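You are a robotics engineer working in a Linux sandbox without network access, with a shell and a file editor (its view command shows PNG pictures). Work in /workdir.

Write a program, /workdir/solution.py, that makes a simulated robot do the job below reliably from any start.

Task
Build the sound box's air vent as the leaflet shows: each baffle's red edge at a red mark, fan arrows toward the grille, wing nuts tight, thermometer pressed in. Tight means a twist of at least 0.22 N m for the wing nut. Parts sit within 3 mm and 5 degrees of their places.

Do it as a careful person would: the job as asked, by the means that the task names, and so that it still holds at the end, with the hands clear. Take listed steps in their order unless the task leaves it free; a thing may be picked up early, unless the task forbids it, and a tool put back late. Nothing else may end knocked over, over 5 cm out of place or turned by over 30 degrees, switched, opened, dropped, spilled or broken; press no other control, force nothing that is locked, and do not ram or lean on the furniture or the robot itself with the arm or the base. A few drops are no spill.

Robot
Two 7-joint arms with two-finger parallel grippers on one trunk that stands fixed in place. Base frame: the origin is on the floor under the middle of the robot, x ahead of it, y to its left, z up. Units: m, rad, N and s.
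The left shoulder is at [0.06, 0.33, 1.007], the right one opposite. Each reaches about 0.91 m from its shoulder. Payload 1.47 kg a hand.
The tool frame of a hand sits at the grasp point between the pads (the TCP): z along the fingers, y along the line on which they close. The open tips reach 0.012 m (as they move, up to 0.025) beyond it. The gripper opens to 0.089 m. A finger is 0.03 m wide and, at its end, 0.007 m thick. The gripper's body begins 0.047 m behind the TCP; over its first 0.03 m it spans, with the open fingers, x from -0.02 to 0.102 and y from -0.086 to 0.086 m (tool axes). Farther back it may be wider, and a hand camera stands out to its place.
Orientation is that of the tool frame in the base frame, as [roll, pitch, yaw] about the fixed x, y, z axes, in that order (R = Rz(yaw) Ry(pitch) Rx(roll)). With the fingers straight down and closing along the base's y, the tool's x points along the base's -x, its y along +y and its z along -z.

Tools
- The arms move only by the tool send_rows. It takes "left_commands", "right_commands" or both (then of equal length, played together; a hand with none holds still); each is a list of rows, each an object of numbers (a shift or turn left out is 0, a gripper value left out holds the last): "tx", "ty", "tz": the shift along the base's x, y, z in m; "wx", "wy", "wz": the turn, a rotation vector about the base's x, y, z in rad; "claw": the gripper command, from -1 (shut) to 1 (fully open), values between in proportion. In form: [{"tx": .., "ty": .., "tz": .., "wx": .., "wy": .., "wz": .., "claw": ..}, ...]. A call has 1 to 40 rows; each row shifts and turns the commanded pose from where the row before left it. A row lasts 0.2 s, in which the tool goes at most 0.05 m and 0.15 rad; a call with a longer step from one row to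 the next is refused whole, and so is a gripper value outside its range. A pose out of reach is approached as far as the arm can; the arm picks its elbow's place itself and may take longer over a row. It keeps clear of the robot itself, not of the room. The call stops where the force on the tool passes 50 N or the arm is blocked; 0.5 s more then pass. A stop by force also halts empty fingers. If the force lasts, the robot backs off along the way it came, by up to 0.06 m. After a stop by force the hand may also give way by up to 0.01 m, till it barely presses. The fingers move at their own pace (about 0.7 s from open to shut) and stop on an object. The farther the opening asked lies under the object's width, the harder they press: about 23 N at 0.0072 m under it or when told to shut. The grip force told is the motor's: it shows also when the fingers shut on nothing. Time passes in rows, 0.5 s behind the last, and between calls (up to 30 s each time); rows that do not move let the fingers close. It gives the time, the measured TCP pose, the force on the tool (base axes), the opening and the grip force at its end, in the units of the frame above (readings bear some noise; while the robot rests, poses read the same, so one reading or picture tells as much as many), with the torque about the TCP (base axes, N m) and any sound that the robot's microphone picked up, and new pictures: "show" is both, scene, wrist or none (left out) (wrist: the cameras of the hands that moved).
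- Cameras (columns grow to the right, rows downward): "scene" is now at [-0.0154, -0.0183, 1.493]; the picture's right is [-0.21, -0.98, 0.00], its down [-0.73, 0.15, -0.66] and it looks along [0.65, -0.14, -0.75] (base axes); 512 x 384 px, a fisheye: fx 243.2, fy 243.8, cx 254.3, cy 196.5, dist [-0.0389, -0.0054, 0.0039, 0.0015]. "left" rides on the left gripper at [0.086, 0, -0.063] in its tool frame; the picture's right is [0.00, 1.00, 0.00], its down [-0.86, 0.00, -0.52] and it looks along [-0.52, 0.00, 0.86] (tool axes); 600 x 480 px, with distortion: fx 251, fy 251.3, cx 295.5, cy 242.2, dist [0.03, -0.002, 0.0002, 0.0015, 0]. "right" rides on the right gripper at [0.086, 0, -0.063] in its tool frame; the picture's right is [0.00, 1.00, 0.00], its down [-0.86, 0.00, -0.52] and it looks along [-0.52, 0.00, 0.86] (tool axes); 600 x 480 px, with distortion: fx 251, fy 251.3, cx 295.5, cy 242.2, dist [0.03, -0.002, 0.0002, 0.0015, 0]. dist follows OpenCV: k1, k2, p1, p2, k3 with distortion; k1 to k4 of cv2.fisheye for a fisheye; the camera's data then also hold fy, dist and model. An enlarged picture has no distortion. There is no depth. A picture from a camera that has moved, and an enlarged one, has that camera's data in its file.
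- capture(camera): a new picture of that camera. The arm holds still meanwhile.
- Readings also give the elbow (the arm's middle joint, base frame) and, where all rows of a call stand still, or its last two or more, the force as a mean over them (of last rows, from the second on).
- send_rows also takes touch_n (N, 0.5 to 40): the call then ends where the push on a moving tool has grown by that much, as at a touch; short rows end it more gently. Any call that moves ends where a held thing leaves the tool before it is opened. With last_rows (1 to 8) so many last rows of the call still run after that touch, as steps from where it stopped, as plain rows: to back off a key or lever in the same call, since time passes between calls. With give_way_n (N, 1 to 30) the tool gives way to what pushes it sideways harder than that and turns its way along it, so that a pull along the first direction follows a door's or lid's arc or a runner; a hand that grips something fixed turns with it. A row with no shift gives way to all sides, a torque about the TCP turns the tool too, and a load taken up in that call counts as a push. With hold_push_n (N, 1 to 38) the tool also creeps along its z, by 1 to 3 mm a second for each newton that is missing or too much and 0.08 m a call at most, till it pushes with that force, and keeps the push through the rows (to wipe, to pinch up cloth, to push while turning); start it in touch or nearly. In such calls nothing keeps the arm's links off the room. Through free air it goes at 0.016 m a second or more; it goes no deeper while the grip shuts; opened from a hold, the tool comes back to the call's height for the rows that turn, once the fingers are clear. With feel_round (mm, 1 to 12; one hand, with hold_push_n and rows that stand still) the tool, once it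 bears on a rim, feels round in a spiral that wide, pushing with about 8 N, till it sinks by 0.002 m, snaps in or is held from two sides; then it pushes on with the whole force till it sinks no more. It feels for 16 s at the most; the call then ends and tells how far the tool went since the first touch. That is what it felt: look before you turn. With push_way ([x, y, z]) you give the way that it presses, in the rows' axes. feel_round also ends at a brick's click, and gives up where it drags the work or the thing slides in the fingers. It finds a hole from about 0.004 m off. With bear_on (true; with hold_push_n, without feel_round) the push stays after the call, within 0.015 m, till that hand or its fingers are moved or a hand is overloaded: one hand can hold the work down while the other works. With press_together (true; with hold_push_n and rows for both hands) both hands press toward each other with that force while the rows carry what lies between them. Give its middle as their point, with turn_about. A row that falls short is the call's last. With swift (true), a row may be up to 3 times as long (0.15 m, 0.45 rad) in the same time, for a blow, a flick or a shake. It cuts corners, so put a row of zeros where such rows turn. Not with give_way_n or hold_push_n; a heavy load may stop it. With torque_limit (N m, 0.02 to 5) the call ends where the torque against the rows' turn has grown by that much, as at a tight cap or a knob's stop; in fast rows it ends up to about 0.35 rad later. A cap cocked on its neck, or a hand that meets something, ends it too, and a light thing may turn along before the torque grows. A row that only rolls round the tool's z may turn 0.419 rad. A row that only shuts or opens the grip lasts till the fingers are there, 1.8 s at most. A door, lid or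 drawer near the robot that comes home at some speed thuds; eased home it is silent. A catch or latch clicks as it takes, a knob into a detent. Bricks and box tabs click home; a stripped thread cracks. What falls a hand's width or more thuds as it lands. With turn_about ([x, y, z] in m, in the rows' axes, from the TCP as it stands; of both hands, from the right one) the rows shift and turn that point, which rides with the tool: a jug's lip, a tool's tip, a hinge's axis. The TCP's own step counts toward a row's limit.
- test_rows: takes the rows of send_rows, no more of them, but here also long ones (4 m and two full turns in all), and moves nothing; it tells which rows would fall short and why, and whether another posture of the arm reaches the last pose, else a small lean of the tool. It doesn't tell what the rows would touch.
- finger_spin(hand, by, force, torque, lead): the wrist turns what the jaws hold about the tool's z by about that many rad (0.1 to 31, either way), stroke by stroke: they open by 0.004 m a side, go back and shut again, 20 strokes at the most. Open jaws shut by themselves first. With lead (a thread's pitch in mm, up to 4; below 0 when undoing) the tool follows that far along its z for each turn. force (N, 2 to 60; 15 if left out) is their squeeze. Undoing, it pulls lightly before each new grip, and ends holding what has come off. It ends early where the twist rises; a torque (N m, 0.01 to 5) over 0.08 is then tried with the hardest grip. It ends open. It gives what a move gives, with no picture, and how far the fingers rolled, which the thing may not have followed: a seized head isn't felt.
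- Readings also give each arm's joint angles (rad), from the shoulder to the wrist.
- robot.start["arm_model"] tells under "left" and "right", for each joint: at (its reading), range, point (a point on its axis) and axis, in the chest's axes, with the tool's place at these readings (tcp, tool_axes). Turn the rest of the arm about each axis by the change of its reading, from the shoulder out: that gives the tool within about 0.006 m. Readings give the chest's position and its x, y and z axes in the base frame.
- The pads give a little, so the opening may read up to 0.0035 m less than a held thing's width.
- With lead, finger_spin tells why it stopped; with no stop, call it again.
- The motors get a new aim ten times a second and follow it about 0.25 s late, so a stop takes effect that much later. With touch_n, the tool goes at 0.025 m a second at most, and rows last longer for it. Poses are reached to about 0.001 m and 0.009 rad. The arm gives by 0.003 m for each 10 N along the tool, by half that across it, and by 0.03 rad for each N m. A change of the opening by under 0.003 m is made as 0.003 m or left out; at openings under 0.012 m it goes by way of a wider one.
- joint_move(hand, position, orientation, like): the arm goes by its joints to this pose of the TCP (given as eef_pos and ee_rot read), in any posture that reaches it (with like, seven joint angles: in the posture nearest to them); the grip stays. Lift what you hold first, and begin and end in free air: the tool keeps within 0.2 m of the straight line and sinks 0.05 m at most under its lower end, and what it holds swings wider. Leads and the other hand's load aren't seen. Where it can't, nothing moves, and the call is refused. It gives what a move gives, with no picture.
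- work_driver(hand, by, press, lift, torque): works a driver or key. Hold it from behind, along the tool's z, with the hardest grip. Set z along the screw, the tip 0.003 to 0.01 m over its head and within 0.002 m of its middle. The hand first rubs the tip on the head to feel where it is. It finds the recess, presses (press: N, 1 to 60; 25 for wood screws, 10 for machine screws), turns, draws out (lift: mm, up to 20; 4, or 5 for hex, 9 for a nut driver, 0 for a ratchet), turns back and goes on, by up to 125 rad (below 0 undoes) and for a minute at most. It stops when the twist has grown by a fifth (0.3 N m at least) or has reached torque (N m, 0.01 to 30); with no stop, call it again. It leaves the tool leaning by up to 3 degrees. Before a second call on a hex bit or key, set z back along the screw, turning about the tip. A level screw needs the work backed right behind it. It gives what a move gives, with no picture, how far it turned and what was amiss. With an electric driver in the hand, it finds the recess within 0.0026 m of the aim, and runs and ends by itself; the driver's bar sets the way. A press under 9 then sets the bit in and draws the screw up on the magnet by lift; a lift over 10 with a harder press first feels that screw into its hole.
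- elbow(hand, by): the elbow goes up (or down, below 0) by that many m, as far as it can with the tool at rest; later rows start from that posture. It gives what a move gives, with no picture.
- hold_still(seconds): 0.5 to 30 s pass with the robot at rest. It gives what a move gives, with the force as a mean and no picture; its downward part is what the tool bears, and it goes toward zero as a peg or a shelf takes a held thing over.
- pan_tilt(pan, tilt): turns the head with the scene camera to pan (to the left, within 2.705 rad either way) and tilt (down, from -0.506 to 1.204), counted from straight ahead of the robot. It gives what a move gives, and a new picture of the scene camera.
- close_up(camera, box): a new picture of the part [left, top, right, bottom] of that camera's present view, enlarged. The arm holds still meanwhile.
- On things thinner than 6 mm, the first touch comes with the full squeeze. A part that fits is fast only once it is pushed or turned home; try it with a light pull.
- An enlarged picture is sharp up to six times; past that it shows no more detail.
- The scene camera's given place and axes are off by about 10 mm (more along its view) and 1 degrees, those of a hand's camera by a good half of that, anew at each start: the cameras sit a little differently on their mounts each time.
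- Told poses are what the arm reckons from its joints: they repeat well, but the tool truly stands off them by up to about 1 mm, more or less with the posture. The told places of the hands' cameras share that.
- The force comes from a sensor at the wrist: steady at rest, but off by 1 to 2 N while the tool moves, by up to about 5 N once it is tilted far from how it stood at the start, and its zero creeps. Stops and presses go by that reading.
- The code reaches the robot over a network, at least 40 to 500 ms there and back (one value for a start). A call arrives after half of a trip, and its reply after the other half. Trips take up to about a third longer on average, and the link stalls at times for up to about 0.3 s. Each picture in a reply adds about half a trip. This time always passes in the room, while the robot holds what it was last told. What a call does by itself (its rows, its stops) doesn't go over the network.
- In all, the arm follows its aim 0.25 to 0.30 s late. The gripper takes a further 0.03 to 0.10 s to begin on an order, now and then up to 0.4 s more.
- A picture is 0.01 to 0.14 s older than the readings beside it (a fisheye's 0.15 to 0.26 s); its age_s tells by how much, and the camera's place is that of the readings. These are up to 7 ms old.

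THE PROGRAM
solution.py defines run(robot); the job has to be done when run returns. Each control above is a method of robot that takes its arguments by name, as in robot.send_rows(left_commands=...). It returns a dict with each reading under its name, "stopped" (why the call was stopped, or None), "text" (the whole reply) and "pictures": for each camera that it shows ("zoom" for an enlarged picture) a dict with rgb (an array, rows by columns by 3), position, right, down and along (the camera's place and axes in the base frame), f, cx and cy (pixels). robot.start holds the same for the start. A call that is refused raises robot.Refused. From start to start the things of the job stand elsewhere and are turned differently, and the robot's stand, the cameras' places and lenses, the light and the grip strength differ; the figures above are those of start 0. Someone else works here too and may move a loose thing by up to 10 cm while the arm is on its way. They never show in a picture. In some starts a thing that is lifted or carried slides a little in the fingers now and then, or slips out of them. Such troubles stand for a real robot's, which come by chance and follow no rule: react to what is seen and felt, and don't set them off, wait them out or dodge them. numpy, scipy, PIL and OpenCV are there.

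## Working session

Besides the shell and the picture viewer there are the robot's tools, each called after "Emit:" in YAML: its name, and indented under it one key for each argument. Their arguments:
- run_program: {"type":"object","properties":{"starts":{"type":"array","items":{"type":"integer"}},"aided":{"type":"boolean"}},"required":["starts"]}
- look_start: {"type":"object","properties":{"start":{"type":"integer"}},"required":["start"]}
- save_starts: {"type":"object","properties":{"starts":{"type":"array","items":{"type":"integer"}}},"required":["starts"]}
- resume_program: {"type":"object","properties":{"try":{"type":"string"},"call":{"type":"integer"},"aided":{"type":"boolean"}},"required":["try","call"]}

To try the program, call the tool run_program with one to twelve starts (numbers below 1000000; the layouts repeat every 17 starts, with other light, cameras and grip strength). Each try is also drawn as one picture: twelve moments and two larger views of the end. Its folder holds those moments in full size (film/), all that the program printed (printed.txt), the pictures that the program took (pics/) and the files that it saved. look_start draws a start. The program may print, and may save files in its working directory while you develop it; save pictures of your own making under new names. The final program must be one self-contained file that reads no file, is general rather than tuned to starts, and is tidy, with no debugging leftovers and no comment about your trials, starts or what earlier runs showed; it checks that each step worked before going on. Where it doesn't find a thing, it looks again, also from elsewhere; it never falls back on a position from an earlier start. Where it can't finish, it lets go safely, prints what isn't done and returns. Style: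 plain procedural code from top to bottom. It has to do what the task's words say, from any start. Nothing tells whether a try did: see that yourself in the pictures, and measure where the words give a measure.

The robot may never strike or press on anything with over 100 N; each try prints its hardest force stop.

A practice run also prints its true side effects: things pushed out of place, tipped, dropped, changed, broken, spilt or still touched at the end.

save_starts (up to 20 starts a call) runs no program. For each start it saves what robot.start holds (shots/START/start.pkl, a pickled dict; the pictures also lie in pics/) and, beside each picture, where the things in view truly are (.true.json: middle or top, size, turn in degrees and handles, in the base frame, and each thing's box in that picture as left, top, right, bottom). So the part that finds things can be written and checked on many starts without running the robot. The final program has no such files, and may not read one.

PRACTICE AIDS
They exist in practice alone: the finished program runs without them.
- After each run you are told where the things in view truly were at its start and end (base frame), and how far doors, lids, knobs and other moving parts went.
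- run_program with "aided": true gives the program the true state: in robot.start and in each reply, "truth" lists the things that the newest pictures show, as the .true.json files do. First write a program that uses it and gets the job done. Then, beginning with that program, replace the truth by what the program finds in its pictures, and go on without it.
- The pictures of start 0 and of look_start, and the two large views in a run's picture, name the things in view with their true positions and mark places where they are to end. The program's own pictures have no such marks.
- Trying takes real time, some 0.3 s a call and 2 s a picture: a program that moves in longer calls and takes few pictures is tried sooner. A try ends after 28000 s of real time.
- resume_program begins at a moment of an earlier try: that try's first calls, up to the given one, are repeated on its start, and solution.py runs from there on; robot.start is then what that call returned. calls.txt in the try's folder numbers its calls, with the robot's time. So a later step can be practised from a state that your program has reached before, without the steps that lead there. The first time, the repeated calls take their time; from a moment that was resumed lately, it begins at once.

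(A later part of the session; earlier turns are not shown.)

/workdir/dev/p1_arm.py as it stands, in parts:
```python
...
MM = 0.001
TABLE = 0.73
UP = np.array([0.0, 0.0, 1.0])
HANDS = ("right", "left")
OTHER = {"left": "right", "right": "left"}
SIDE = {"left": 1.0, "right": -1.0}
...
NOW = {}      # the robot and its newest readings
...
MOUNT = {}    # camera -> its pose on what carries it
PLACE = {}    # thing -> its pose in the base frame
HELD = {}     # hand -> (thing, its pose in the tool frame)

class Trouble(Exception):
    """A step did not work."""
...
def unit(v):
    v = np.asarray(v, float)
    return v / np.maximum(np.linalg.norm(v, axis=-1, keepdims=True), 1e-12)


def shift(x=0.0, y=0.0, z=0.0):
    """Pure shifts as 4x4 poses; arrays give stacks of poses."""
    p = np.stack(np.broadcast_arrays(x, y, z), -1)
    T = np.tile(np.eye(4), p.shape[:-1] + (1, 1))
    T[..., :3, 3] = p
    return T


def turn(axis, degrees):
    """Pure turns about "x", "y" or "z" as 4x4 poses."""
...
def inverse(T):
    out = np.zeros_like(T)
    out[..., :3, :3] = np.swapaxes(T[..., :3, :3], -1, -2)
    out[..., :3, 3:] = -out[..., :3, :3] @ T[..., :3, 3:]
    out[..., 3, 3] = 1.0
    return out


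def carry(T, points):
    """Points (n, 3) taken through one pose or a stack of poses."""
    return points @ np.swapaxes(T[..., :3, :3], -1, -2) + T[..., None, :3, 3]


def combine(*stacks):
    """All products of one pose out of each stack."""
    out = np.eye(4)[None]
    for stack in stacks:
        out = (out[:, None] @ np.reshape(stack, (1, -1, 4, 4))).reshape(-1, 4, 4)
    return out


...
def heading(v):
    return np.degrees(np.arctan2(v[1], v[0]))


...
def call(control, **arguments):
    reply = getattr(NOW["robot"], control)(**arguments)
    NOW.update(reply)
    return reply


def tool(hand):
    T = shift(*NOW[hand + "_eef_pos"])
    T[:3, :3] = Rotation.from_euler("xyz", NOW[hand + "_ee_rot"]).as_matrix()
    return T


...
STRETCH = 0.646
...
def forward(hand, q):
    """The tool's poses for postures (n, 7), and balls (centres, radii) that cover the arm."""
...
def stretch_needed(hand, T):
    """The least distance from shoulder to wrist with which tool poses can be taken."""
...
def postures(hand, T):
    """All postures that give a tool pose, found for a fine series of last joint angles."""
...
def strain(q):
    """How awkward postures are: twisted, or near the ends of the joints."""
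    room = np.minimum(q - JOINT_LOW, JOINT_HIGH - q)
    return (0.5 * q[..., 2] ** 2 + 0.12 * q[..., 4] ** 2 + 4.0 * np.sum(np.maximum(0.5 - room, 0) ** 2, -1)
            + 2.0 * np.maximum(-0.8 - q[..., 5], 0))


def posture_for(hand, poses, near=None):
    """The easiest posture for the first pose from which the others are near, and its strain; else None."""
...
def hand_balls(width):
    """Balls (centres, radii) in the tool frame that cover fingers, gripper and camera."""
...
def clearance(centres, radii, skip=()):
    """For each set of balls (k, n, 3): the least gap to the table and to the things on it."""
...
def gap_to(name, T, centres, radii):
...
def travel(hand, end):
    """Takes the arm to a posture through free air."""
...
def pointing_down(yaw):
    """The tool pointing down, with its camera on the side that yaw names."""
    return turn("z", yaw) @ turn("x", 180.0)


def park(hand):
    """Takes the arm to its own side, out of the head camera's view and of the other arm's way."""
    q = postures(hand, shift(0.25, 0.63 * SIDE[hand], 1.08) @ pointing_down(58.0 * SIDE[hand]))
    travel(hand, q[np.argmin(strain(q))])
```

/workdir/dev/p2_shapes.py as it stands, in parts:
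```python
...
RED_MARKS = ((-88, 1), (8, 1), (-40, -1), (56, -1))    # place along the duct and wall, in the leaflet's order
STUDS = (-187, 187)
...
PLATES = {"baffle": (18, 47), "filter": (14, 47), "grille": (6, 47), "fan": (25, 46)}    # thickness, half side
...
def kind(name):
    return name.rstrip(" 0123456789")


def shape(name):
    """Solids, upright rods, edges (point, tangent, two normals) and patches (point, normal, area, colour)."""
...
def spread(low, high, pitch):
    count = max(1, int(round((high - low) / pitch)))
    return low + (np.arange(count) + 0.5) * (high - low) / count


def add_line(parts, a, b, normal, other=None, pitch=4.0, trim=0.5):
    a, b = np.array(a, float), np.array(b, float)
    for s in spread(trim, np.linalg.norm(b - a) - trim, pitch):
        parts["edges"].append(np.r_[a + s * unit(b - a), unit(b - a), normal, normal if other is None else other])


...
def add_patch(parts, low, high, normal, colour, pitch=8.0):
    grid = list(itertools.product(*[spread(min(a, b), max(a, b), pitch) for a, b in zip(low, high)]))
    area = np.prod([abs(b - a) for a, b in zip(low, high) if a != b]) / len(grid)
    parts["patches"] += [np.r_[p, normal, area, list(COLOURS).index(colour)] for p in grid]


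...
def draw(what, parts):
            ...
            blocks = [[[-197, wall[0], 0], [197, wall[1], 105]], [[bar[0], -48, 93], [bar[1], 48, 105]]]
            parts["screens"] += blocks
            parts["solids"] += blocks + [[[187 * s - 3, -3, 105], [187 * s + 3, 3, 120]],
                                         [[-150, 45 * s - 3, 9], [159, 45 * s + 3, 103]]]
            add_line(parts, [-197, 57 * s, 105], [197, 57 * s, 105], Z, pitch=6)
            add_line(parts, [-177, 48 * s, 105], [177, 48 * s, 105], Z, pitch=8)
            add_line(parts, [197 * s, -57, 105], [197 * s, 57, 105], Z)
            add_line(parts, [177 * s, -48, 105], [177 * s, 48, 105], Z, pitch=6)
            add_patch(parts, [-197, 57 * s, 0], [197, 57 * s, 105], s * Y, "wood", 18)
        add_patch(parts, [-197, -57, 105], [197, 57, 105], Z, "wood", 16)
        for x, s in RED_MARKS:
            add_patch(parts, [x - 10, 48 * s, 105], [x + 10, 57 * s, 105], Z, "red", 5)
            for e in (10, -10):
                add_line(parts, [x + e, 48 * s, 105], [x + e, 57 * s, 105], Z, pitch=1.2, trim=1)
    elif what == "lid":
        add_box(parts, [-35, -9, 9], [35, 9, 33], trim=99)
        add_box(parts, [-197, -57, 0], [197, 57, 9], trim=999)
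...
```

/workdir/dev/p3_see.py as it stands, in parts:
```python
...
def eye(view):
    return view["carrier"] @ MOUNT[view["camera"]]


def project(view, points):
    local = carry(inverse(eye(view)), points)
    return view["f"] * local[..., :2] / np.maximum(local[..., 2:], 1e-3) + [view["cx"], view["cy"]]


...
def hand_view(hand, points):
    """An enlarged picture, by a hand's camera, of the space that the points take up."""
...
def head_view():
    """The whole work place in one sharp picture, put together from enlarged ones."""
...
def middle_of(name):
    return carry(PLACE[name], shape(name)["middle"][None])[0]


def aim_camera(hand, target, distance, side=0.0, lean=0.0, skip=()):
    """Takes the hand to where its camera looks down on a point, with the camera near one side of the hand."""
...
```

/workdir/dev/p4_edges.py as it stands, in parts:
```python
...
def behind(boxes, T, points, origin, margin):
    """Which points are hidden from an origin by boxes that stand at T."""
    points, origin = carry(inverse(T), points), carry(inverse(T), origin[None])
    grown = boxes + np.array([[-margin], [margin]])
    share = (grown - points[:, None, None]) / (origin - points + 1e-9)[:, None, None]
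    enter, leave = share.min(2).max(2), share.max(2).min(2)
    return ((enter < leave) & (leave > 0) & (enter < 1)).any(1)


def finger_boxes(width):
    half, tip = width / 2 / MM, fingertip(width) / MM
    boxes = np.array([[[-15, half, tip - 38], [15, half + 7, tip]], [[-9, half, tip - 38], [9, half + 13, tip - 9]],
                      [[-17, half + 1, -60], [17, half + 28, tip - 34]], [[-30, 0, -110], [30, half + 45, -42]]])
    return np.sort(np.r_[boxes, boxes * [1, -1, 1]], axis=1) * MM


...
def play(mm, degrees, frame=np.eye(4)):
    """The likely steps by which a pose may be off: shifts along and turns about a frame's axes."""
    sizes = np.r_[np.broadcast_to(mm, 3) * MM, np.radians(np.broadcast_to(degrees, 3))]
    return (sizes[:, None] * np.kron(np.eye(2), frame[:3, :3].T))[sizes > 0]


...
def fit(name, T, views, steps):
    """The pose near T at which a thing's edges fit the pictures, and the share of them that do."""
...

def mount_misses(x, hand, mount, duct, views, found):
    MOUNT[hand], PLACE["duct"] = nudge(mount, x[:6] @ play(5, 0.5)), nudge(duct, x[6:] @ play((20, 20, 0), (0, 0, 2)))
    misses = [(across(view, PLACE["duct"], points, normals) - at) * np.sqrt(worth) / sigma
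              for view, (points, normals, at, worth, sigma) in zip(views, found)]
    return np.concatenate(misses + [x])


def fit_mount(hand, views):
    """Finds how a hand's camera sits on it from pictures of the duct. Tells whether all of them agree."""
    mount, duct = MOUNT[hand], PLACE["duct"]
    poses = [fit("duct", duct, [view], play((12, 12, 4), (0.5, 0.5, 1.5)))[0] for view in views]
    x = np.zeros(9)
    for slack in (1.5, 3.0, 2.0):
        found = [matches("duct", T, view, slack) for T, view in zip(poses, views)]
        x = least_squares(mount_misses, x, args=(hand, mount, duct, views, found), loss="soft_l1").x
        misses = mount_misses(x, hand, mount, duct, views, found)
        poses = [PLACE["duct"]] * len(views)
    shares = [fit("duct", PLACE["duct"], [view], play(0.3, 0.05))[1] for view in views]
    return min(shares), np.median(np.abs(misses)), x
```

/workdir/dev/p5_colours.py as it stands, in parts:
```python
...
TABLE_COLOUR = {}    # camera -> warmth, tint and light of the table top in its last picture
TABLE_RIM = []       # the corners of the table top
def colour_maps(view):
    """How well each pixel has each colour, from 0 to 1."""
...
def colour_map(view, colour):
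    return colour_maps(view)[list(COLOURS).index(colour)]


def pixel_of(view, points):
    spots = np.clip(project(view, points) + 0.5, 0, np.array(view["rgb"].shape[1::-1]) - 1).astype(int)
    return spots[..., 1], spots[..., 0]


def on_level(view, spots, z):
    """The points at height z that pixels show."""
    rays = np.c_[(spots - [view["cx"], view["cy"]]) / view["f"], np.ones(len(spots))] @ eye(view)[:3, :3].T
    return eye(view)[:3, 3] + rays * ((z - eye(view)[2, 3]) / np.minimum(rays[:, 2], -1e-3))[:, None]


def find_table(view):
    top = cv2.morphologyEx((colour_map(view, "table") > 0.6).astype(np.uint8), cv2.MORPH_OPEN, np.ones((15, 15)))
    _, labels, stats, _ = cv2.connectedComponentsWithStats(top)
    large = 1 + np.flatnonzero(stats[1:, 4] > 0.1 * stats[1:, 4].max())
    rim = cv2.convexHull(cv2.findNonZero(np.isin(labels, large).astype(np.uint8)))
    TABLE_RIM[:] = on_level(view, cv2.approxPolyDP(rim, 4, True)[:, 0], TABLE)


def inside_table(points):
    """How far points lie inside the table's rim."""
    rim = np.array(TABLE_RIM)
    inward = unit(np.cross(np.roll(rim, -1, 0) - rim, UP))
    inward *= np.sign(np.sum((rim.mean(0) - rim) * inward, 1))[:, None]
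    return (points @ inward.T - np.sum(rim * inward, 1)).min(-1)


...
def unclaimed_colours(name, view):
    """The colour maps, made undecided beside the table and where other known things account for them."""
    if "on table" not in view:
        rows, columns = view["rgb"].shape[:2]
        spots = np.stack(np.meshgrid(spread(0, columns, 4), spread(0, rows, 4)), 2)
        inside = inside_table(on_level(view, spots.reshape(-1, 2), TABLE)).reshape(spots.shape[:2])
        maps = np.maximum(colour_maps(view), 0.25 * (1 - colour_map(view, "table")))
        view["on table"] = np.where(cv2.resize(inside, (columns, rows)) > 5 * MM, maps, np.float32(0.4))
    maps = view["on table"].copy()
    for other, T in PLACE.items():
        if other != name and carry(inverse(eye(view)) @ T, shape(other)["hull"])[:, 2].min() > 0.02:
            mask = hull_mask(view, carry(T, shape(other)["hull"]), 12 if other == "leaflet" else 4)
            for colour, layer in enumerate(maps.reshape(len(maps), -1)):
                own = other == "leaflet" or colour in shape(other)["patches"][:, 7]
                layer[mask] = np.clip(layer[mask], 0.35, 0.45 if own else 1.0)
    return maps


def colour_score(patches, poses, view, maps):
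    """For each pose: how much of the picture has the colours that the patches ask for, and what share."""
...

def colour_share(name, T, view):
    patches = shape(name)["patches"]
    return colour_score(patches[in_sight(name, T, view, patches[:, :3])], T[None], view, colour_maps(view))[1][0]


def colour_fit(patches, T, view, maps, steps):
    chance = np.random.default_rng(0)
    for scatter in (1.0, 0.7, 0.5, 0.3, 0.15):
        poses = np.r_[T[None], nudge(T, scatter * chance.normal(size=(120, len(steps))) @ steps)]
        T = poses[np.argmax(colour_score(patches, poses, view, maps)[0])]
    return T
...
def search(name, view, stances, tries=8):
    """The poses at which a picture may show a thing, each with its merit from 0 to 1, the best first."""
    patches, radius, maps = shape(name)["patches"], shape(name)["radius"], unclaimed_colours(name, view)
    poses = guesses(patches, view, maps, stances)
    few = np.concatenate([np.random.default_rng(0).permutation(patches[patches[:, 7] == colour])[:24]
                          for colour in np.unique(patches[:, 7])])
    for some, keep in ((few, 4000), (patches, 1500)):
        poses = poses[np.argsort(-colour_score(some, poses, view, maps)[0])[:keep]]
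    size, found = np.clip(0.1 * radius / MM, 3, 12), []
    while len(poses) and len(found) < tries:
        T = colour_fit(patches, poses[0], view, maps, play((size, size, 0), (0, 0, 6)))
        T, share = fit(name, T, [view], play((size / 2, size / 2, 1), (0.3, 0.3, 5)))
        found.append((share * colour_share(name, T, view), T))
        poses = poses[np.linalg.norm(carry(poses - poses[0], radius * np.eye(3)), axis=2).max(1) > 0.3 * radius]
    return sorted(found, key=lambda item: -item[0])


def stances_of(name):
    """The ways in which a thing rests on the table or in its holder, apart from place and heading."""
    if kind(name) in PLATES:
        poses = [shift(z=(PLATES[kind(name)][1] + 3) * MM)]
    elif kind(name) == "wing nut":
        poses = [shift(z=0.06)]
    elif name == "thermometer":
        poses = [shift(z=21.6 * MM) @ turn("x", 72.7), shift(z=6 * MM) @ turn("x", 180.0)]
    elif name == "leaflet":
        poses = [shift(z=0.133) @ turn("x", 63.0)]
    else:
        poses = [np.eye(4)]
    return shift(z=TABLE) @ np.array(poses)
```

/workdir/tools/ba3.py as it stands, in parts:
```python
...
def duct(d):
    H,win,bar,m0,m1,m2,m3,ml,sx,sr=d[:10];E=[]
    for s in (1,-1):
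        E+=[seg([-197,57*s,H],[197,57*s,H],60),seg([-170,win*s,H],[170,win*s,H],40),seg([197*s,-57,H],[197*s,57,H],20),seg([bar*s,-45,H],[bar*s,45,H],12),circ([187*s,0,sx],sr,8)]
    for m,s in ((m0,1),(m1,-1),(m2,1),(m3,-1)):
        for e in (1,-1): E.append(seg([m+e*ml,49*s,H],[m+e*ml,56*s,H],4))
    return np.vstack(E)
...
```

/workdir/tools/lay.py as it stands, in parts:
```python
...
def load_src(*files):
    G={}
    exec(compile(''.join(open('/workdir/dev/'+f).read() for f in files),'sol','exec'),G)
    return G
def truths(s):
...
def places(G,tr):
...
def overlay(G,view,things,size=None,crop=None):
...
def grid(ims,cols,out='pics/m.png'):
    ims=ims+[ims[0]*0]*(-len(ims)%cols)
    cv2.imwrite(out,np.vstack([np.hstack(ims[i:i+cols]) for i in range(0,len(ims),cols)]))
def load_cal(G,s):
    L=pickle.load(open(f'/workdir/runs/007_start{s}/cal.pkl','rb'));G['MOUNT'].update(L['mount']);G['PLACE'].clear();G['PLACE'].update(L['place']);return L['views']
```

```bash
cd /workdir && cat > tools/v6.py <<'E'
import sys,time;sys.path.insert(0,'tools')
from lay import *
G=load_src('p1_arm.py','p2_shapes.py','p3_see.py','p4_edges.py','p5_colours.py');globals().update({k:v for k,v in G.items() if not k.startswith('__')})
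ims=[]
for s in (20,30,19,33):
    V=load_cal(G,s);TABLE_COLOUR.clear();v=V[0];find_table(v);P=dict(PLACE);del PLACE['thermometer']
    n='leaflet';T=search(n,v,stances_of(n))[0][1];PLACE[n]=T
    for k in range(3): T,sh=fit(n,T,[v],play((5,5,25),2,eye(v)))
    print(s,sh,T[:3,3],Rotation.from_matrix(T[:3,:3]).as_euler('xyz',degrees=True),P[n][:3,3],np.round(TABLE_RIM,2)[:,:2].tolist())
    n='thermometer';F=search(n,v,stances_of(n));print([(round(m,2),T[:3,3].round(2)) for m,T in F][:4])
    ims.append(cv2.resize(overlay(G,v,[(n,T) for m,T in F]+[(k,PLACE[k]) for k in('leaflet','rack 2')])[:1300,1200:3000],(800,578),interpolation=cv2.INTER_AREA))
grid(ims,2)
E
OMP_NUM_THREADS=1 python tools/v6.py
```

```text
20 0.9196428571428571 [ 0.86184162 -0.05792372  0.86648665] [ 60.40771791   0.39048554 -98.66968806] [ 0.88  -0.06   0.863] [[0.33, -0.8], [0.32, -0.79], [0.31, -0.78], [0.31, 0.49], [0.34, 0.5], [1.02, 0.5], [1.03, -0.79]]
[(np.float64(0.83), array([ 0.49, -0.46,  0.75])), (np.float64(0.18), array([ 0.41, -0.47,  0.75])), (np.float64(0.13), array([ 0.41, -0.47,  0.75])), (np.float64(0.13), array([ 0.41, -0.47,  0.75]))]
30 0.825 [ 0.87851265 -0.15083221  0.87498194] [ 6.16806822e+01  6.61035440e-03 -9.36043164e+01] [ 0.915 -0.149  0.863] [[0.38, -0.8], [0.36, -0.79], [0.37, 0.5], [0.41, 0.5], [1.07, 0.49], [1.07, -0.8]]
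[(np.float64(0.51), array([ 0.54, -0.47,  0.75])), (np.float64(0.5), array([ 0.67, -0.6 ,  0.75])), (np.float64(0.37), array([ 0.47, -0.48,  0.75])), (np.float64(0.32), array([ 0.47, -0.48,  0.75]))]
19 0.946236559139785 [0.87746866 0.04813536 0.86663779] [ 60.01705773   0.61406232 -97.9903999 ] [0.895 0.046 0.863] [[0.38, -0.7], [0.36, -0.69], [0.36, 0.59], [0.38, 0.6], [0.62, 0.6], [1.08, 0.59], [1.08, -0.69]]
[(np.float64(0.09), array([ 0.55, -0.4 ,  0.75])), (np.float64(0.0), array([ 0.54, -0.4 ,  0.75])), (np.float64(0.0), array([ 0.55, -0.4 ,  0.75])), (np.float64(0.0), array([ 0.54, -0.4 ,  0.75]))]
33 0.9772727272727273 [ 0.78832229 -0.08582932  0.86678587] [ 59.966832    -0.3498167  -84.64471209] [ 0.808 -0.085  0.863] [[0.38, -0.8], [0.36, -0.79], [0.26, -0.64], [0.26, 0.4], [0.26, 0.41], [0.31, 0.49], [0.33, 0.5], [0.97, 0.5], [0.97, 0.49], [0.98, -0.79]]
[(np.float64(0.0), array([ 0.37, -0.49,  0.74])), (np.float64(0.0), array([ 0.37, -0.49,  0.74])), (np.float64(0.0), array([ 0.37, -0.49,  0.74])), (np.float64(0.0), array([ 0.37, -0.49,  0.74]))]
```

View /workdir/pics/m.png

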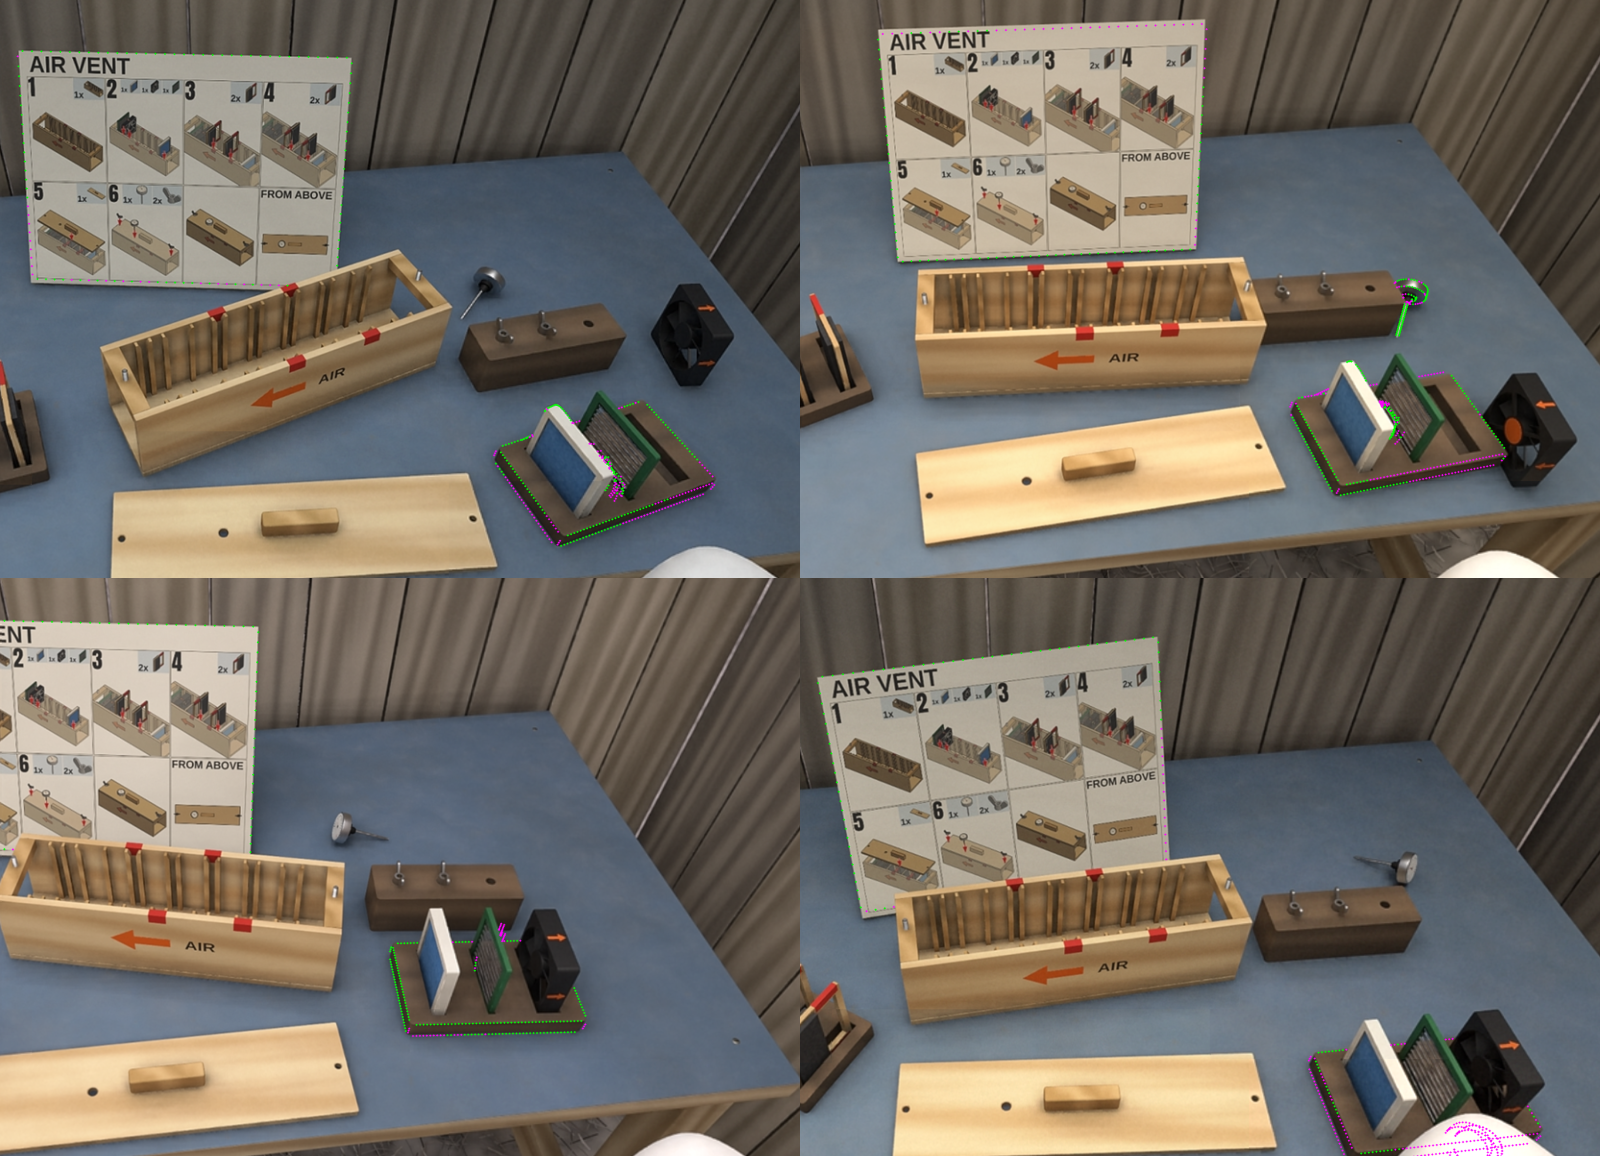

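```bash
cd /workdir && python - <<'E'
def sub(f,*pairs):
    s=open('dev/'+f).read()
    for a,b in zip(pairs[::2],pairs[1::2]):
        assert s.count(a)==1,(f,a,s.count(a)); s=s.replace(a,b)
    open('dev/'+f,'w').write(s)
open('tools/ed.py','w').write('''def sub(f,*pairs):
    s=open('/workdir/dev/'+f).read()
    for a,b in zip(pairs[::2],pairs[1::2]):
        assert s.count(a)==1,(f,a,s.count(a)); s=s.replace(a,b)
    open('/workdir/dev/'+f,'w').write(s)
def fn(f,name,new):
    """replace one top-level function"""
    s=open('/workdir/dev/'+f).read();a=s.index('def '+name+'(');b=s.find('\\n\\n\\n',a);b=len(s) if b<0 else b+3
    open('/workdir/dev/'+f,'w').write(s[:a]+(new.strip('\\n')+'\\n\\n\\n' if new else '')+s[b:])
''')
import sys;sys.path.insert(0,'tools')
from ed import *
sub('p5_colours.py','''                own = other == "leaflet" or colour in shape(other)["patches"][:, 7]
                layer[mask] = np.clip(layer[mask], 0.35, 0.45 if own else 1.0)
''','''                own = other in ("leaflet", "filter", "grille", "fan") or colour in shape(other)["patches"][:, 7]
                layer[mask] = np.clip(layer[mask], 0.35, 0.45 if own else 1.0)
''','''        view["on table"] = np.where(cv2.resize(inside, (columns, rows)) > 5 * MM, maps, np.float32(0.4))
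''','''        view["on table"] = np.where(cv2.resize(free.astype(np.uint8), (columns, rows)), maps, np.float32(0.4))
''','''        inside = inside_table(on_level(view, spots.reshape(-1, 2), TABLE)).reshape(spots.shape[:2])
''','''        points = on_level(view, spots.reshape(-1, 2), TABLE)
        free = ((inside_table(points) > 5 * MM) & ~behind_arms(view, points, 5 * MM)).reshape(spots.shape[:2])
''','spread(0, columns, 4), spread(0, rows, 4)','spread(0, columns, 6), spread(0, rows, 6)',
'shift(z=0.133) @ turn("x", 63.0)','shift(z=0.1365) @ turn("x", 60.0)',
'shift(z=6 * MM) @ turn("x", 180.0)]','shift(z=6 * MM) @ turn("x", 180.0), shift(z=76 * MM)]',
'''        found.append((share * colour_share(name, T, view), T))
''','''        found.append((share * colour_share(name, T, view), T))
''')
fn('p5_colours.py','colour_share','''
def colour_share(name, T, view):
    """The share of what should be seen of a thing that has the right colour; less where little is in sight."""
    patches, origin = shape(name)["patches"], carry(inverse(T), eye(view)[None, :3, 3])
    patches = patches[np.sum((origin - patches[:, :3]) * patches[:, 3:6], 1) > 0]
    seen = in_sight(name, T, view, patches[:, :3])
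    if not seen.any():
        return 0.0
    return colour_score(patches[seen], T[None], view, colour_maps(view))[1][0] * min(1.0, 5 * seen.mean())
''')
fn('p4_edges.py','in_sight','''
def behind_arms(view, points, margin):
    origin, hidden = eye(view)[:3, 3], np.zeros(len(points), bool)
    for hand, (pose, width, q) in view["arms"].items():
        hidden |= behind(finger_boxes(width), pose, points, origin, margin)
        if hand != view["camera"]:
            _, centres, radii = forward(hand, q)
            palm, sizes = hand_balls(width)
            centres = np.r_[centres[0], carry(pose, palm[sizes > 0.018])] - origin
            along = np.clip(unit(points - origin) @ centres.T, 0, np.linalg.norm(points - origin, axis=1)[:, None])
            squared = np.sum(centres ** 2, 1) + along ** 2 - 2 * along * (unit(points - origin) @ centres.T)
            hidden |= np.any(squared < (np.r_[radii, sizes[sizes > 0.018]] + margin) ** 2, 1)
    return hidden


def in_sight(name, T, view, points):
    """Which of a thing's points lie in the picture with nothing known in front of them."""
    origin, points = eye(view)[:3, 3], carry(T, points)
    spots = project(view, points)
    seen = np.all((spots > 4) & (spots < np.array(view["rgb"].shape[1::-1]) - 5), 1)
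    for other, place in dict(PLACE, **{name: T}).items():
        seen[seen] = ~behind(shape(other)["screens"], place, points[seen], origin, -0.3 * MM)
    seen[seen] = ~behind_arms(view, points[seen], 0.6 * MM)
    return seen
''')
sub('p4_edges.py','''    points, origin = carry(inverse(T), points), carry(inverse(T), origin[None])
    grown = boxes + np.array([[-margin], [margin]])
    share = (grown - points[:, None, None]) / (origin - points + 1e-9)[:, None, None]
    enter, leave = share.min(2).max(2), share.max(2).min(2)
    return ((enter < leave) & (leave > 0) & (enter < 1)).any(1)
''','''    points, origin = ((points - T[:3, 3]) @ T[:3, :3]).T[:, None], (origin - T[:3, 3]) @ T[:3, :3]
    low, high = ((ends.T[..., None] - points) / (origin[:, None, None] - points + 1e-9)
                 for ends in (boxes[:, 0] - margin, boxes[:, 1] + margin))
    enter, leave = np.minimum(low, high).max(0), np.maximum(low, high).min(0)
    return ((enter < leave) & (leave > 0) & (enter < 1)).any(0)
''','''        misses = mount_misses(x, hand, mount, duct, views, found)
''','''        mount_misses(x, hand, mount, duct, views, found)
''','''    shares = [fit("duct", PLACE["duct"], [view], play(0.3, 0.05))[1] for view in views]
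    return min(shares), np.median(np.abs(misses)), x
''','''    agree = min(fit("duct", PLACE["duct"], [view], play(0.2, 0.03))[1] for view in views) > 0.8
    if not agree:
        MOUNT[hand], PLACE["duct"] = mount, duct
    return agree
''')
fn('p4_edges.py','anchor','''
def anchor(view, name):
    """Corrects a picture's viewpoint a little, so that it shows a thing where that is known to be."""
    seen, share = fit(name, PLACE[name], [view], play((2.5, 2.5, 1.5), (0.15, 0.15, 0.4)))
    view["carrier"] = PLACE[name] @ inverse(seen) @ view["carrier"]
    return share > 0.6
''')
sub('p2_shapes.py','''            add_patch(parts, [-197, 57 * s, 0], [197''','''            for e in (1, -1):
                add_line(parts, [197 * e, 57 * s, 0], [197 * e, 57 * s, 105], 0.5 * e * X, 0.5 * s * Y, 6, 3)
            add_patch(parts, [-197, 57 * s, 0], [197''')
sub('p1_arm.py','''    NOW.update(reply)
''','''    NOW.update(reply)
    for hand, (name, grip) in HELD.items():
        PLACE[name] = tool(hand) @ grip
''','''HELD = {} ''','''BUILT = {}    # part that is in its place -> its pose in the duct's frame
HELD = {} ''')
fn('p1_arm.py','park','''
def park(hand):
    """Takes the arm to its own side, out of the way, with its camera looking toward the middle of the table."""
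    q = postures(hand, shift(0.30, 0.60 * SIDE[hand], 1.06) @ pointing_down(115.0 * SIDE[hand]) @ turn("y", -20.0))
    travel(hand, q[np.argmin(strain(q))])
''')
E
cat > dev/p6_find.py <<'E'
# ---------------------------------------------------------------- knowing where the things are

BAFFLES = ["baffle %d" % k for k in (1, 2, 3, 4)]
NUTS = ["wing nut 1", "wing nut 2"]
THINGS = (["duct", "leaflet", "lid", "nut holder", "rack 1", "rack 2"] + BAFFLES
          + ["filter", "grille", "fan", "thermometer"] + NUTS)


def note(name, T):
    """Keeps a thing's pose; the parts that are built in go with the duct."""
    PLACE[name] = T
    if name in BUILT:
        BUILT[name] = inverse(PLACE["duct"]) @ T
    if name == "duct":
        PLACE.update({part: T @ local for part, local in BUILT.items()})


def arrow_lead(T, view):
    """How far the barbs of the arrow on the fan's top lie ahead of the arrow's middle, along the fan's x."""
    x, y = np.meshgrid(spread(-15, 15, 0.5) * MM, spread(-12, 12, 0.5) * MM)
    points = carry(T, np.stack([x.ravel(), y.ravel(), np.full(x.size, 46 * MM)], 1))
    orange = colour_map(view, "orange")[pixel_of(view, points)].reshape(x.shape) + 1e-9
    return np.average(x, weights=orange * (y - np.average(y, weights=orange)) ** 2) - np.average(x, weights=orange)


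def follow(name, view):
    """Looks for a thing near its known pose. Tells whether it is there."""
    T = PLACE[name]
    for _ in range(2):
        T, share = fit(name, T, [view], play((3, 3, 0.3), (0.2, 0.2, min(0.25 / shape(name)["radius"], 5))))
    merit = share * colour_share(name, T, view)
    if merit > 0.4:
        note(name, T @ turn("z", 180.0) if name == "fan" and arrow_lead(T, view) < 0 else T)
    return merit > 0.4


def take_stock(names, view):
    """Finds things anew in a picture. Gives those that it does not show."""
    for least in (0.1, 0.4):
        for name in names:
            if least > 0.1 and name in PLACE and follow(name, view):
                continue
            PLACE.pop(name, None)
            for merit, T in search(name, view, stances_of(name))[:1]:
                if merit > least:
                    note(name, T)
    return [name for name in names if name not in PLACE]


def wide_view(hand, target, distance=0.28):
    park(OTHER[hand])
    aim_camera(hand, target, distance)
    return hand_view(hand, target + 0.5 * distance * np.array([[1, 0, 0], [-1, 0, 0], [0, 1, 0], [0, -1, 0]]))


def survey():
    """Finds all things that are not built in: with the head, and what that misses with the hands' cameras."""
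    for hand in HANDS:
        park(hand)
    view = head_view()
    loose = [name for name in THINGS if name not in BUILT and name not in [held for held, _ in HELD.values()]]
    lost = [name for name in loose if name in NUTS or name not in PLACE or not follow(name, view)]
    for name in lost:
        PLACE.pop(name, None)
    take_stock([name for name in lost if name not in NUTS], view)
    spots = [np.array([x, y, TABLE]) for y in (-0.55, -0.3, -0.05, 0.2, 0.45) for x in (0.8, 0.6, 0.4)]
    for spot in ([middle_of("nut holder")] if "nut holder" in PLACE else []) + spots:
        lost = [name for name in lost if name not in PLACE and kind(name) not in ("leaflet", "rack", "nut holder")]
        if lost:
            take_stock(lost, wide_view("left" if spot[1] > 0 else "right", spot))


def find_duct():
    """The duct as the head camera shows it, before that camera is calibrated."""
    view = head_view()
    find_table(view)
    found = []
    for _, T in search("duct", view, shift(z=TABLE + np.array([0.0, -0.02, 0.02])), 4):
        for size in (1.0, 0.7, 0.3):
            T, share = fit("duct", T, [view], size * play((6, 6, 25), 1.5, eye(view)))
        found.append((share * colour_share("duct", T, view), T))
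    merit, T = max(found, key=lambda item: item[0], default=(0.0, None))
    if merit < 0.6:
        raise Trouble("the duct is not to be seen")
    return view, T


def calibrate():
    """Measures on the duct how the three cameras sit on their mounts."""
    for hand in HANDS:
        park(hand)
    view, seen = find_duct()
    spot = on_level(view, project(view, carry(seen, 0.105 * UP[None])), TABLE + 0.105)[0]
    note("duct", shift(*spot[:2], TABLE) @ turn("z", heading(seen[:, 0])))
    take_stock(["leaflet"], dict(view, carrier=PLACE["duct"] @ inverse(seen) @ view["carrier"]))
    for hand in HANDS[::-1]:
        target, views = middle_of("duct") + [0, 0.09 * SIDE[hand], 0.045], []
        for side, lean in ((130, 12), (40, 24), (-50, 0), (-140, 36)):
            aim_camera(hand, target, 0.27, side * SIDE[hand], lean)
            views.append(hand_view(hand, target + 0.13 * np.array([[1, 0, 0], [-1, 0, 0], [0, 1, 0], [0, -1, 0]])))
        park(hand)
        if not fit_mount(hand, views):
            raise Trouble("the %s camera's pictures of the duct do not agree" % hand)
    MOUNT["scene"] = inverse(view["carrier"]) @ PLACE["duct"] @ inverse(seen) @ eye(view)
    find_table(view)


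E
cat > dev/p7_grasp.py <<'E'
# ---------------------------------------------------------------- choosing a grasp

BACK_OFF = 0.06


def grasps_of(name):
    """The ways to hold a thing: tool poses in its frame, the width that is held, and the jaws' room around it."""
    sides = pointing_down(np.array([90.0, -90.0]))
    if kind(name) in PLATES:
        thick, half = PLATES[kind(name)]
        middle = shift(0, -15 * MM * (kind(name) == "baffle"), (half - 13) * MM)
        return [(combine(middle, turn("x", np.arange(-60, 61, 5)), sides, shift(z=-6 * MM)), thick * MM, 16 * MM)]
    if name == "lid":
        tilts = np.arange(-30, 31, 5)
        low = shift(z=(11.5 + 15 * np.abs(np.sin(np.radians(tilts)))) * MM) @ turn("x", tilts)
        return [(combine(turn("z", 90.0), low, sides, shift(z=-25 * MM)), 18 * MM, 22 * MM)]
    if kind(name) == "wing nut":
        tilts = np.arange(-40, 41, 10)
        low = shift(z=(12 + 6.5 * np.abs(np.tan(np.radians(tilts)))) * MM) @ turn("x", tilts)
        return [(combine(turn("z", 90.0), low, sides, shift(z=-24.5 * MM)), 3 * MM, 17 * MM)]
    across = combine(turn("z", [0, -10, 10, -20, 20]), turn("x", np.arange(-140, 141, 10)), sides, shift(z=-16 * MM))
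    faces = combine(turn("z", np.arange(-60, 61, 15)), turn("x", -90.0), pointing_down(np.array([0.0, 180.0])),
                    shift(z=-36 * MM))
    return [(across, 42 * MM, 12 * MM), (faces, 12 * MM, 14 * MM)]


def waypoints(at, lift):
    return [at, at @ shift(z=-BACK_OFF), shift(z=lift) @ at]


def grasp_cost(hand, name, T, grasps, width, lift):
    """How awkward each grasp is with the thing at T; endless where the hand does not reach or has no room."""
    at = T @ grasps
    stretch = np.max([stretch_needed(hand, poses) for poses in waypoints(at, lift)], 0)
    cost = (2.0 * (1 + at[:, 2, 2]) + 0.5 * np.maximum(-at[:, 2, 0], 0) + 12.0 * np.maximum(stretch - 0.58, 0)
            + np.where((stretch < STRETCH - 0.008) & (at[:, 2, 2] < -0.3), 0, np.inf))
    fine = np.isfinite(cost)
    if fine.any():
        points, radii = hand_balls(width)
        body = radii > 0.01
        radii = radii + 4 * MM * body
        gap = np.min([clearance(carry(poses, points), radii, [name]) for poses in waypoints(at[fine], lift)], 0)
        gap = np.minimum(gap, gap_to(name, T, carry(at[fine], points[body]), radii[body] - 4 * MM))
        cost[fine] += np.where(gap > 1.5 * MM, 60.0 * np.maximum(6 * MM - gap, 0), np.inf)
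    return cost


def choose_grasp(name, T, goals, lift, upright=False):
    """The easiest way to take a thing from T to one of the goals, or None."""
    options = []
    for hand, (grasps, width, room) in itertools.product(HANDS, grasps_of(name)):
        grasps = grasps[grasps[:, 2, 2] < -0.999] if upright else grasps
        first = grasp_cost(hand, name, T, grasps, width + room, 0.03)
        grasps, first = grasps[np.isfinite(first)], first[np.isfinite(first)]
        for k, goal in enumerate(goals):
            cost = first + grasp_cost(hand, name, goal, grasps, width + 10 * MM, lift)
            options += [{"cost": c, "name": name, "hand": hand, "grasp": g, "width": width, "room": room, "goal": k}
                        for c, g in zip(cost, grasps) if np.isfinite(c)]
    best = None
    for plan in sorted(options, key=lambda option: option["cost"])[:60]:
        if best and plan["cost"] + 0.3 > best["cost"]:
            break
        ends = [posture_for(plan["hand"], waypoints(pose @ plan["grasp"], rise))
                for pose, rise in ((T, 0.03), (goals[plan["goal"]], lift))]
        if all(ends):
            plan["cost"] += ends[0][1] + ends[1][1]
            best = plan if not best or plan["cost"] < best["cost"] else best
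    return best


def resting_places(name):
    """Where a thing can be put down to take it anew: on what, and its poses there."""
    for rack in ("rack 1", "rack 2"):
        if kind(name) in ("baffle", "grille") and rack in PLACE:
            local = inverse(PLACE[rack]) @ PLACE[name]
            if abs(local[0, 3]) < 0.1 and abs(local[1, 3]) < 0.02:
                return rack, combine(shift(local[0, 3], 0, 51 * MM), turn("z", [0.0, 180.0]))
    stance = shift(z=TABLE) @ (stances_of(name)[0] - shift(*stances_of(name)[0, :3, 3]) + np.eye(4))
    stance[2, 3] = stances_of(name)[0, 2, 3] if name == "thermometer" else TABLE - shape(name)["hull"][:, 2].min()
    spots = np.array(list(itertools.product(np.arange(0.3, 0.7, 0.02), np.arange(-0.4, 0.41, 0.04), [TABLE + 0.01])))
    room = np.minimum(clearance(spots[:, None], 0.0, [name, "table"]), inside_table(spots))
    spot = spots[np.argmax(np.minimum(room, 0.1) - 0.15 * np.linalg.norm(spots[:, :2] - [0.42, 0], axis=1))]
    return None, combine(shift(*spot[:2]), turn("z", np.arange(0, 360, 30)), stance)


def pose_of(base):
    return PLACE[base] if base else np.eye(4)


def choose_route(names, base, seats, lift, upright):
    """A plan for one of the things: straight to a seat or, failing that, by way of a resting place."""
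    goals = PLACE[base] @ seats
    plans = [choose_grasp(name, PLACE[name], goals, lift, upright) for name in names]
    plans = [dict(plan, base=base, seat=seats[plan["goal"]], lift=lift, last=True) for plan in plans if plan]
    for name in names if not plans else ():
        support, rests = resting_places(name)
        for seat in rests:
            there = pose_of(support) @ seat
            plan = choose_grasp(name, PLACE[name], [there], 0.03)
            onward = plan and choose_grasp(name, there, goals, lift, upright)
            if onward:
                plans.append(dict(plan, cost=plan["cost"] + onward["cost"], base=support, seat=seat, lift=0.03, last=False))
    if not plans:
        raise Trouble("no hand can bring the %s to its place" % kind(names[0]))
    return min(plans, key=lambda plan: plan["cost"])


E
cat > tools/plan1.py <<'E'
import sys,time;sys.path.insert(0,'tools')
from lay import *
G=load_src(*[f[4:] for f in sorted(glob.glob('dev/p*.py'))]);globals().update({k:v for k,v in G.items() if not k.startswith('__')})
for h in HANDS:
    q=postures(h, shift(0.30, 0.60 * SIDE[h], 1.06) @ pointing_down(115.0 * SIDE[h]) @ turn("y", -20.0));q=q[np.argmin(strain(q))];T,c,r=forward(h,q);print(q.round(2),T[0,:3,2].round(2),c[0,[1,5]].round(2).tolist())
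for s in map(int,sys.argv[1:]):
    PLACE.clear();PLACE.update(places(G,truths(s)));D=PLACE['duct'];out=[];t=time.time()
    x,y=D[:2,3];TABLE_RIM[:]=[[x-.29,y-.65,TABLE],[x-.29,y+.65,TABLE],[x+.4,y+.65,TABLE],[x+.4,y-.65,TABLE]]
    yaws=lambda *a:turn('z',np.array(a,float));R=np.arange(0,360,30)
    jobs=[(['filter'],shift(-.136,0,.056)@yaws(0,180),.105),(['fan'],shift(.108,0,.055)@yaws(0),.105),(['grille'],shift(.149,0,.056)@yaws(0,180),.105)]+[(BAFFLES,shift(x*MM,0,.056)@yaws(0 if w>0 else 180),.105) for x,w in RED_MARKS]
    jobs+=[(['lid'],shift(z=.105)@yaws(0),.03)]+[(NUTS,shift(x*MM,0,.12)@yaws(*R),.03) for x in STUDS]+[(['thermometer'],shift(.08,0,.133)@yaws(*R),.065)]
    done=[]
    for names,seats,lift in jobs:
        names=[n for n in names if n in PLACE and n not in done];o=names[0][:3] if names else '-'
        for k in range(2 if names else 0):
            try: p=choose_route(names,'duct',seats,lift,names[0] in NUTS)
            except Trouble: o+=' FAIL';break
            n=p['name'];a=PLACE[n]@p['grasp'];PLACE[n]=pose_of(p['base'])@p['seat'];b=PLACE[n]@p['grasp']
            tl=lambda a:np.degrees(np.arccos(min(1,-a[2,2])))*(1 if a[2,0]>-.01 else -1)
            o+=' %s%.0f/%.0f(%.1f)'%(p['hand'][0],tl(a),tl(b),p['cost'])
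            if p['last']: done.append(n);break
        out.append(o)
    print(s,' | '.join(out),'%.0fs'%(time.time()-t),flush=True)
E
export OMP_NUM_THREADS=1; python tools/plan1.py 0 1 2 3 4 5 6 7 8 > /tmp/a & python tools/plan1.py 9 10 11 12 13 14 15 16 | tail -n +3 > /tmp/b; wait; cat /tmp/a /tmp/b
```

```text
[-1.01 -0.26 -0.02  2.04  0.28  1.56  0.94] [ 0.14  0.31 -0.94] [[0.05, -0.31, 1.3], [0.23, -0.61, 1.31]]
[-1.01 -0.26 -0.02  2.04  0.28  1.56  0.94] [ 0.14 -0.31 -0.94] [[0.05, 0.31, 1.3], [0.23, 0.61, 1.31]]
0 fil r15/15(0.7) | fan r15/15(0.6) | gri r30/30(1.5) | baf r5/5(0.7) | baf l-30/-30(2.4) | baf FAIL | baf l20/20(1.0) | lid r15/15(0.5) | win r20/20(0.7) r0/0(0.2) | win FAIL | the r-33/40(1.5) 6s
1 fil r-15/-15(1.3) | fan r5/5(0.4) | gri r-30/-30(1.7) | baf r0/0(0.3) | baf r-5/-5(0.5) | baf r20/20(0.6) | baf l0/0(0.3) | lid r0/0(0.3) | win r0/0(0.2) | win r0/0(0.7) | the r-23/50(1.5) 4s
2 fil r15/15(0.8) | fan r-15/-15(1.3) | gri r30/30(1.9) | baf l25/25(0.9) | baf l15/15(0.8) | baf l15/15(0.6) | baf l5/5(0.5) | lid r10/10(0.3) | win r0/0(0.2) | win r0/0(0.8) l0/0(0.6) | the r-19/70(2.4) 5s
3 fil r15/15(1.0) | fan r0/0(0.3) | gri r30/30(1.5) | baf r-5/-5(0.6) | baf r-10/-10(0.9) | baf r20/20(1.0) | baf l15/15(0.5) | lid r5/5(0.3) | win r0/0(0.2) | win r0/0(0.2) | the r-22/60(2.5) 3s
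4 fil r15/15(0.8) | fan r20/20(0.6) | gri r30/30(1.3) | baf l10/10(0.6) | baf l5/5(0.4) | baf l5/5(0.3) | baf l0/0(0.3) | lid l0/0(0.2) | win r0/0(0.2) | win r0/0(0.4) l0/0(0.2) | the r23/23(2.0) l-33/40(1.4) 26s
5 fil r15/15(0.7) | fan r30/30(0.9) | gri r30/30(1.5) | baf l0/0(1.1) r25/25(0.8) | baf l-15/-15(1.2) | baf l20/20(1.0) | baf l10/10(0.4) | lid l20/20(0.8) | win FAIL | win r10/10(0.5) l0/0(0.2) | the r33/-40(1.8) 15s
6 fil r20/20(0.8) | fan r25/25(0.9) | gri r30/30(1.4) | baf l-20/-20(2.3) r25/25(1.3) | baf l-15/-15(1.3) | baf l20/20(1.2) | baf l15/15(0.5) | lid l20/20(0.8) | win FAIL | win r0/0(0.4) l0/0(0.2) | the r-25/50(2.0) 10s
7 fil r15/15(0.8) | fan r0/0(1.2) | gri r30/30(1.5) | baf r10/10(0.6) | baf r5/5(0.6) | baf r15/15(0.5) | baf l15/15(0.5) | lid r0/0(0.2) | win r0/0(0.2) | win r0/0(0.9) l0/0(0.7) | the r9/10(0.3) 4s
8 fil r15/15(0.9) | fan r0/0(0.3) | gri r30/30(1.6) | baf r-20/-20(1.7) | baf l20/20(0.9) | baf l20/20(1.0) | baf l10/10(0.4) | lid r0/0(0.2) | win r0/0(0.2) | win r0/0(0.5) | the r23/23(2.5) l-33/40(1.4) 23s
9 fil r15/15(0.7) | fan r30/30(1.5) | gri FAIL | baf l0/0(1.7) l30/30(1.5) | baf l0/0(1.0) l25/25(0.8) | baf l20/20(0.9) | baf l15/15(0.4) | lid l20/20(1.1) | win r0/0(1.5) | win r0/0(1.4) l0/0(0.6) | the r17/17(1.8) l43/-30(1.4) 31s
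10 fil r15/15(1.0) | fan r0/0(0.3) | gri r-30/-30(1.7) | baf r-10/-10(0.8) | baf l0/0(0.4) | baf l10/10(0.5) | baf l5/5(0.4) | lid r0/0(0.2) | win r0/0(0.2) | win r0/0(0.4) | the r-25/50(1.7) 3s
11 fil r15/15(0.7) | fan r10/10(0.4) | gri r-30/-30(1.7) | baf r0/0(0.8) | baf l-15/-15(0.9) | baf l15/15(0.9) | baf l5/5(0.4) | lid r5/5(0.2) | win r0/0(0.2) | win r0/0(0.4) l0/0(0.2) | the r17/17(1.8) l43/-30(1.4) 29s
12 fil r15/15(0.8) | fan r15/15(0.5) | gri r30/30(1.7) | baf l-20/-20(1.4) | baf l-15/-15(0.8) | baf l20/20(0.6) | baf l5/5(0.3) | lid r5/5(0.2) | win r0/0(0.2) | win r0/0(0.4) l0/0(0.2) | the r17/17(1.8) l-33/40(1.4) 23s
13 fil r15/15(0.8) | fan r5/5(0.3) | gri r30/30(1.6) | baf r-10/-10(1.3) | baf l20/20(1.4) | baf r20/20(0.9) | baf l20/20(0.7) | lid r0/0(0.2) | win r0/0(0.2) | win r0/0(0.8) l0/0(0.6) | the FAIL 4s
14 fil r25/25(1.2) | fan r0/0(0.3) | gri r30/30(1.7) | baf l5/5(0.3) | baf l10/10(0.4) | baf l-15/-15(0.8) | baf l-20/-20(1.1) | lid r5/5(0.2) | win r0/0(0.7) l0/0(0.5) | win r0/0(0.2) | the FAIL 5s
15 fil r15/15(0.9) | fan r0/0(0.3) | gri r30/30(1.6) | baf r-5/-5(0.5) | baf r-5/-5(0.9) | baf l20/20(1.0) | baf l5/5(0.3) | lid r0/0(0.3) | win r0/0(0.2) | win r0/0(0.5) | the r-34/40(1.7) 2s
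16 fil r-15/-15(1.0) | fan r0/0(0.4) | gri r-30/-30(1.8) | baf r0/0(0.3) | baf l20/20(0.8) | baf r0/0(0.9) | baf l5/5(0.4) | lid r5/5(0.3) | win r0/0(0.2) | win r0/0(0.4) | the r-33/40(1.5) 4s
```

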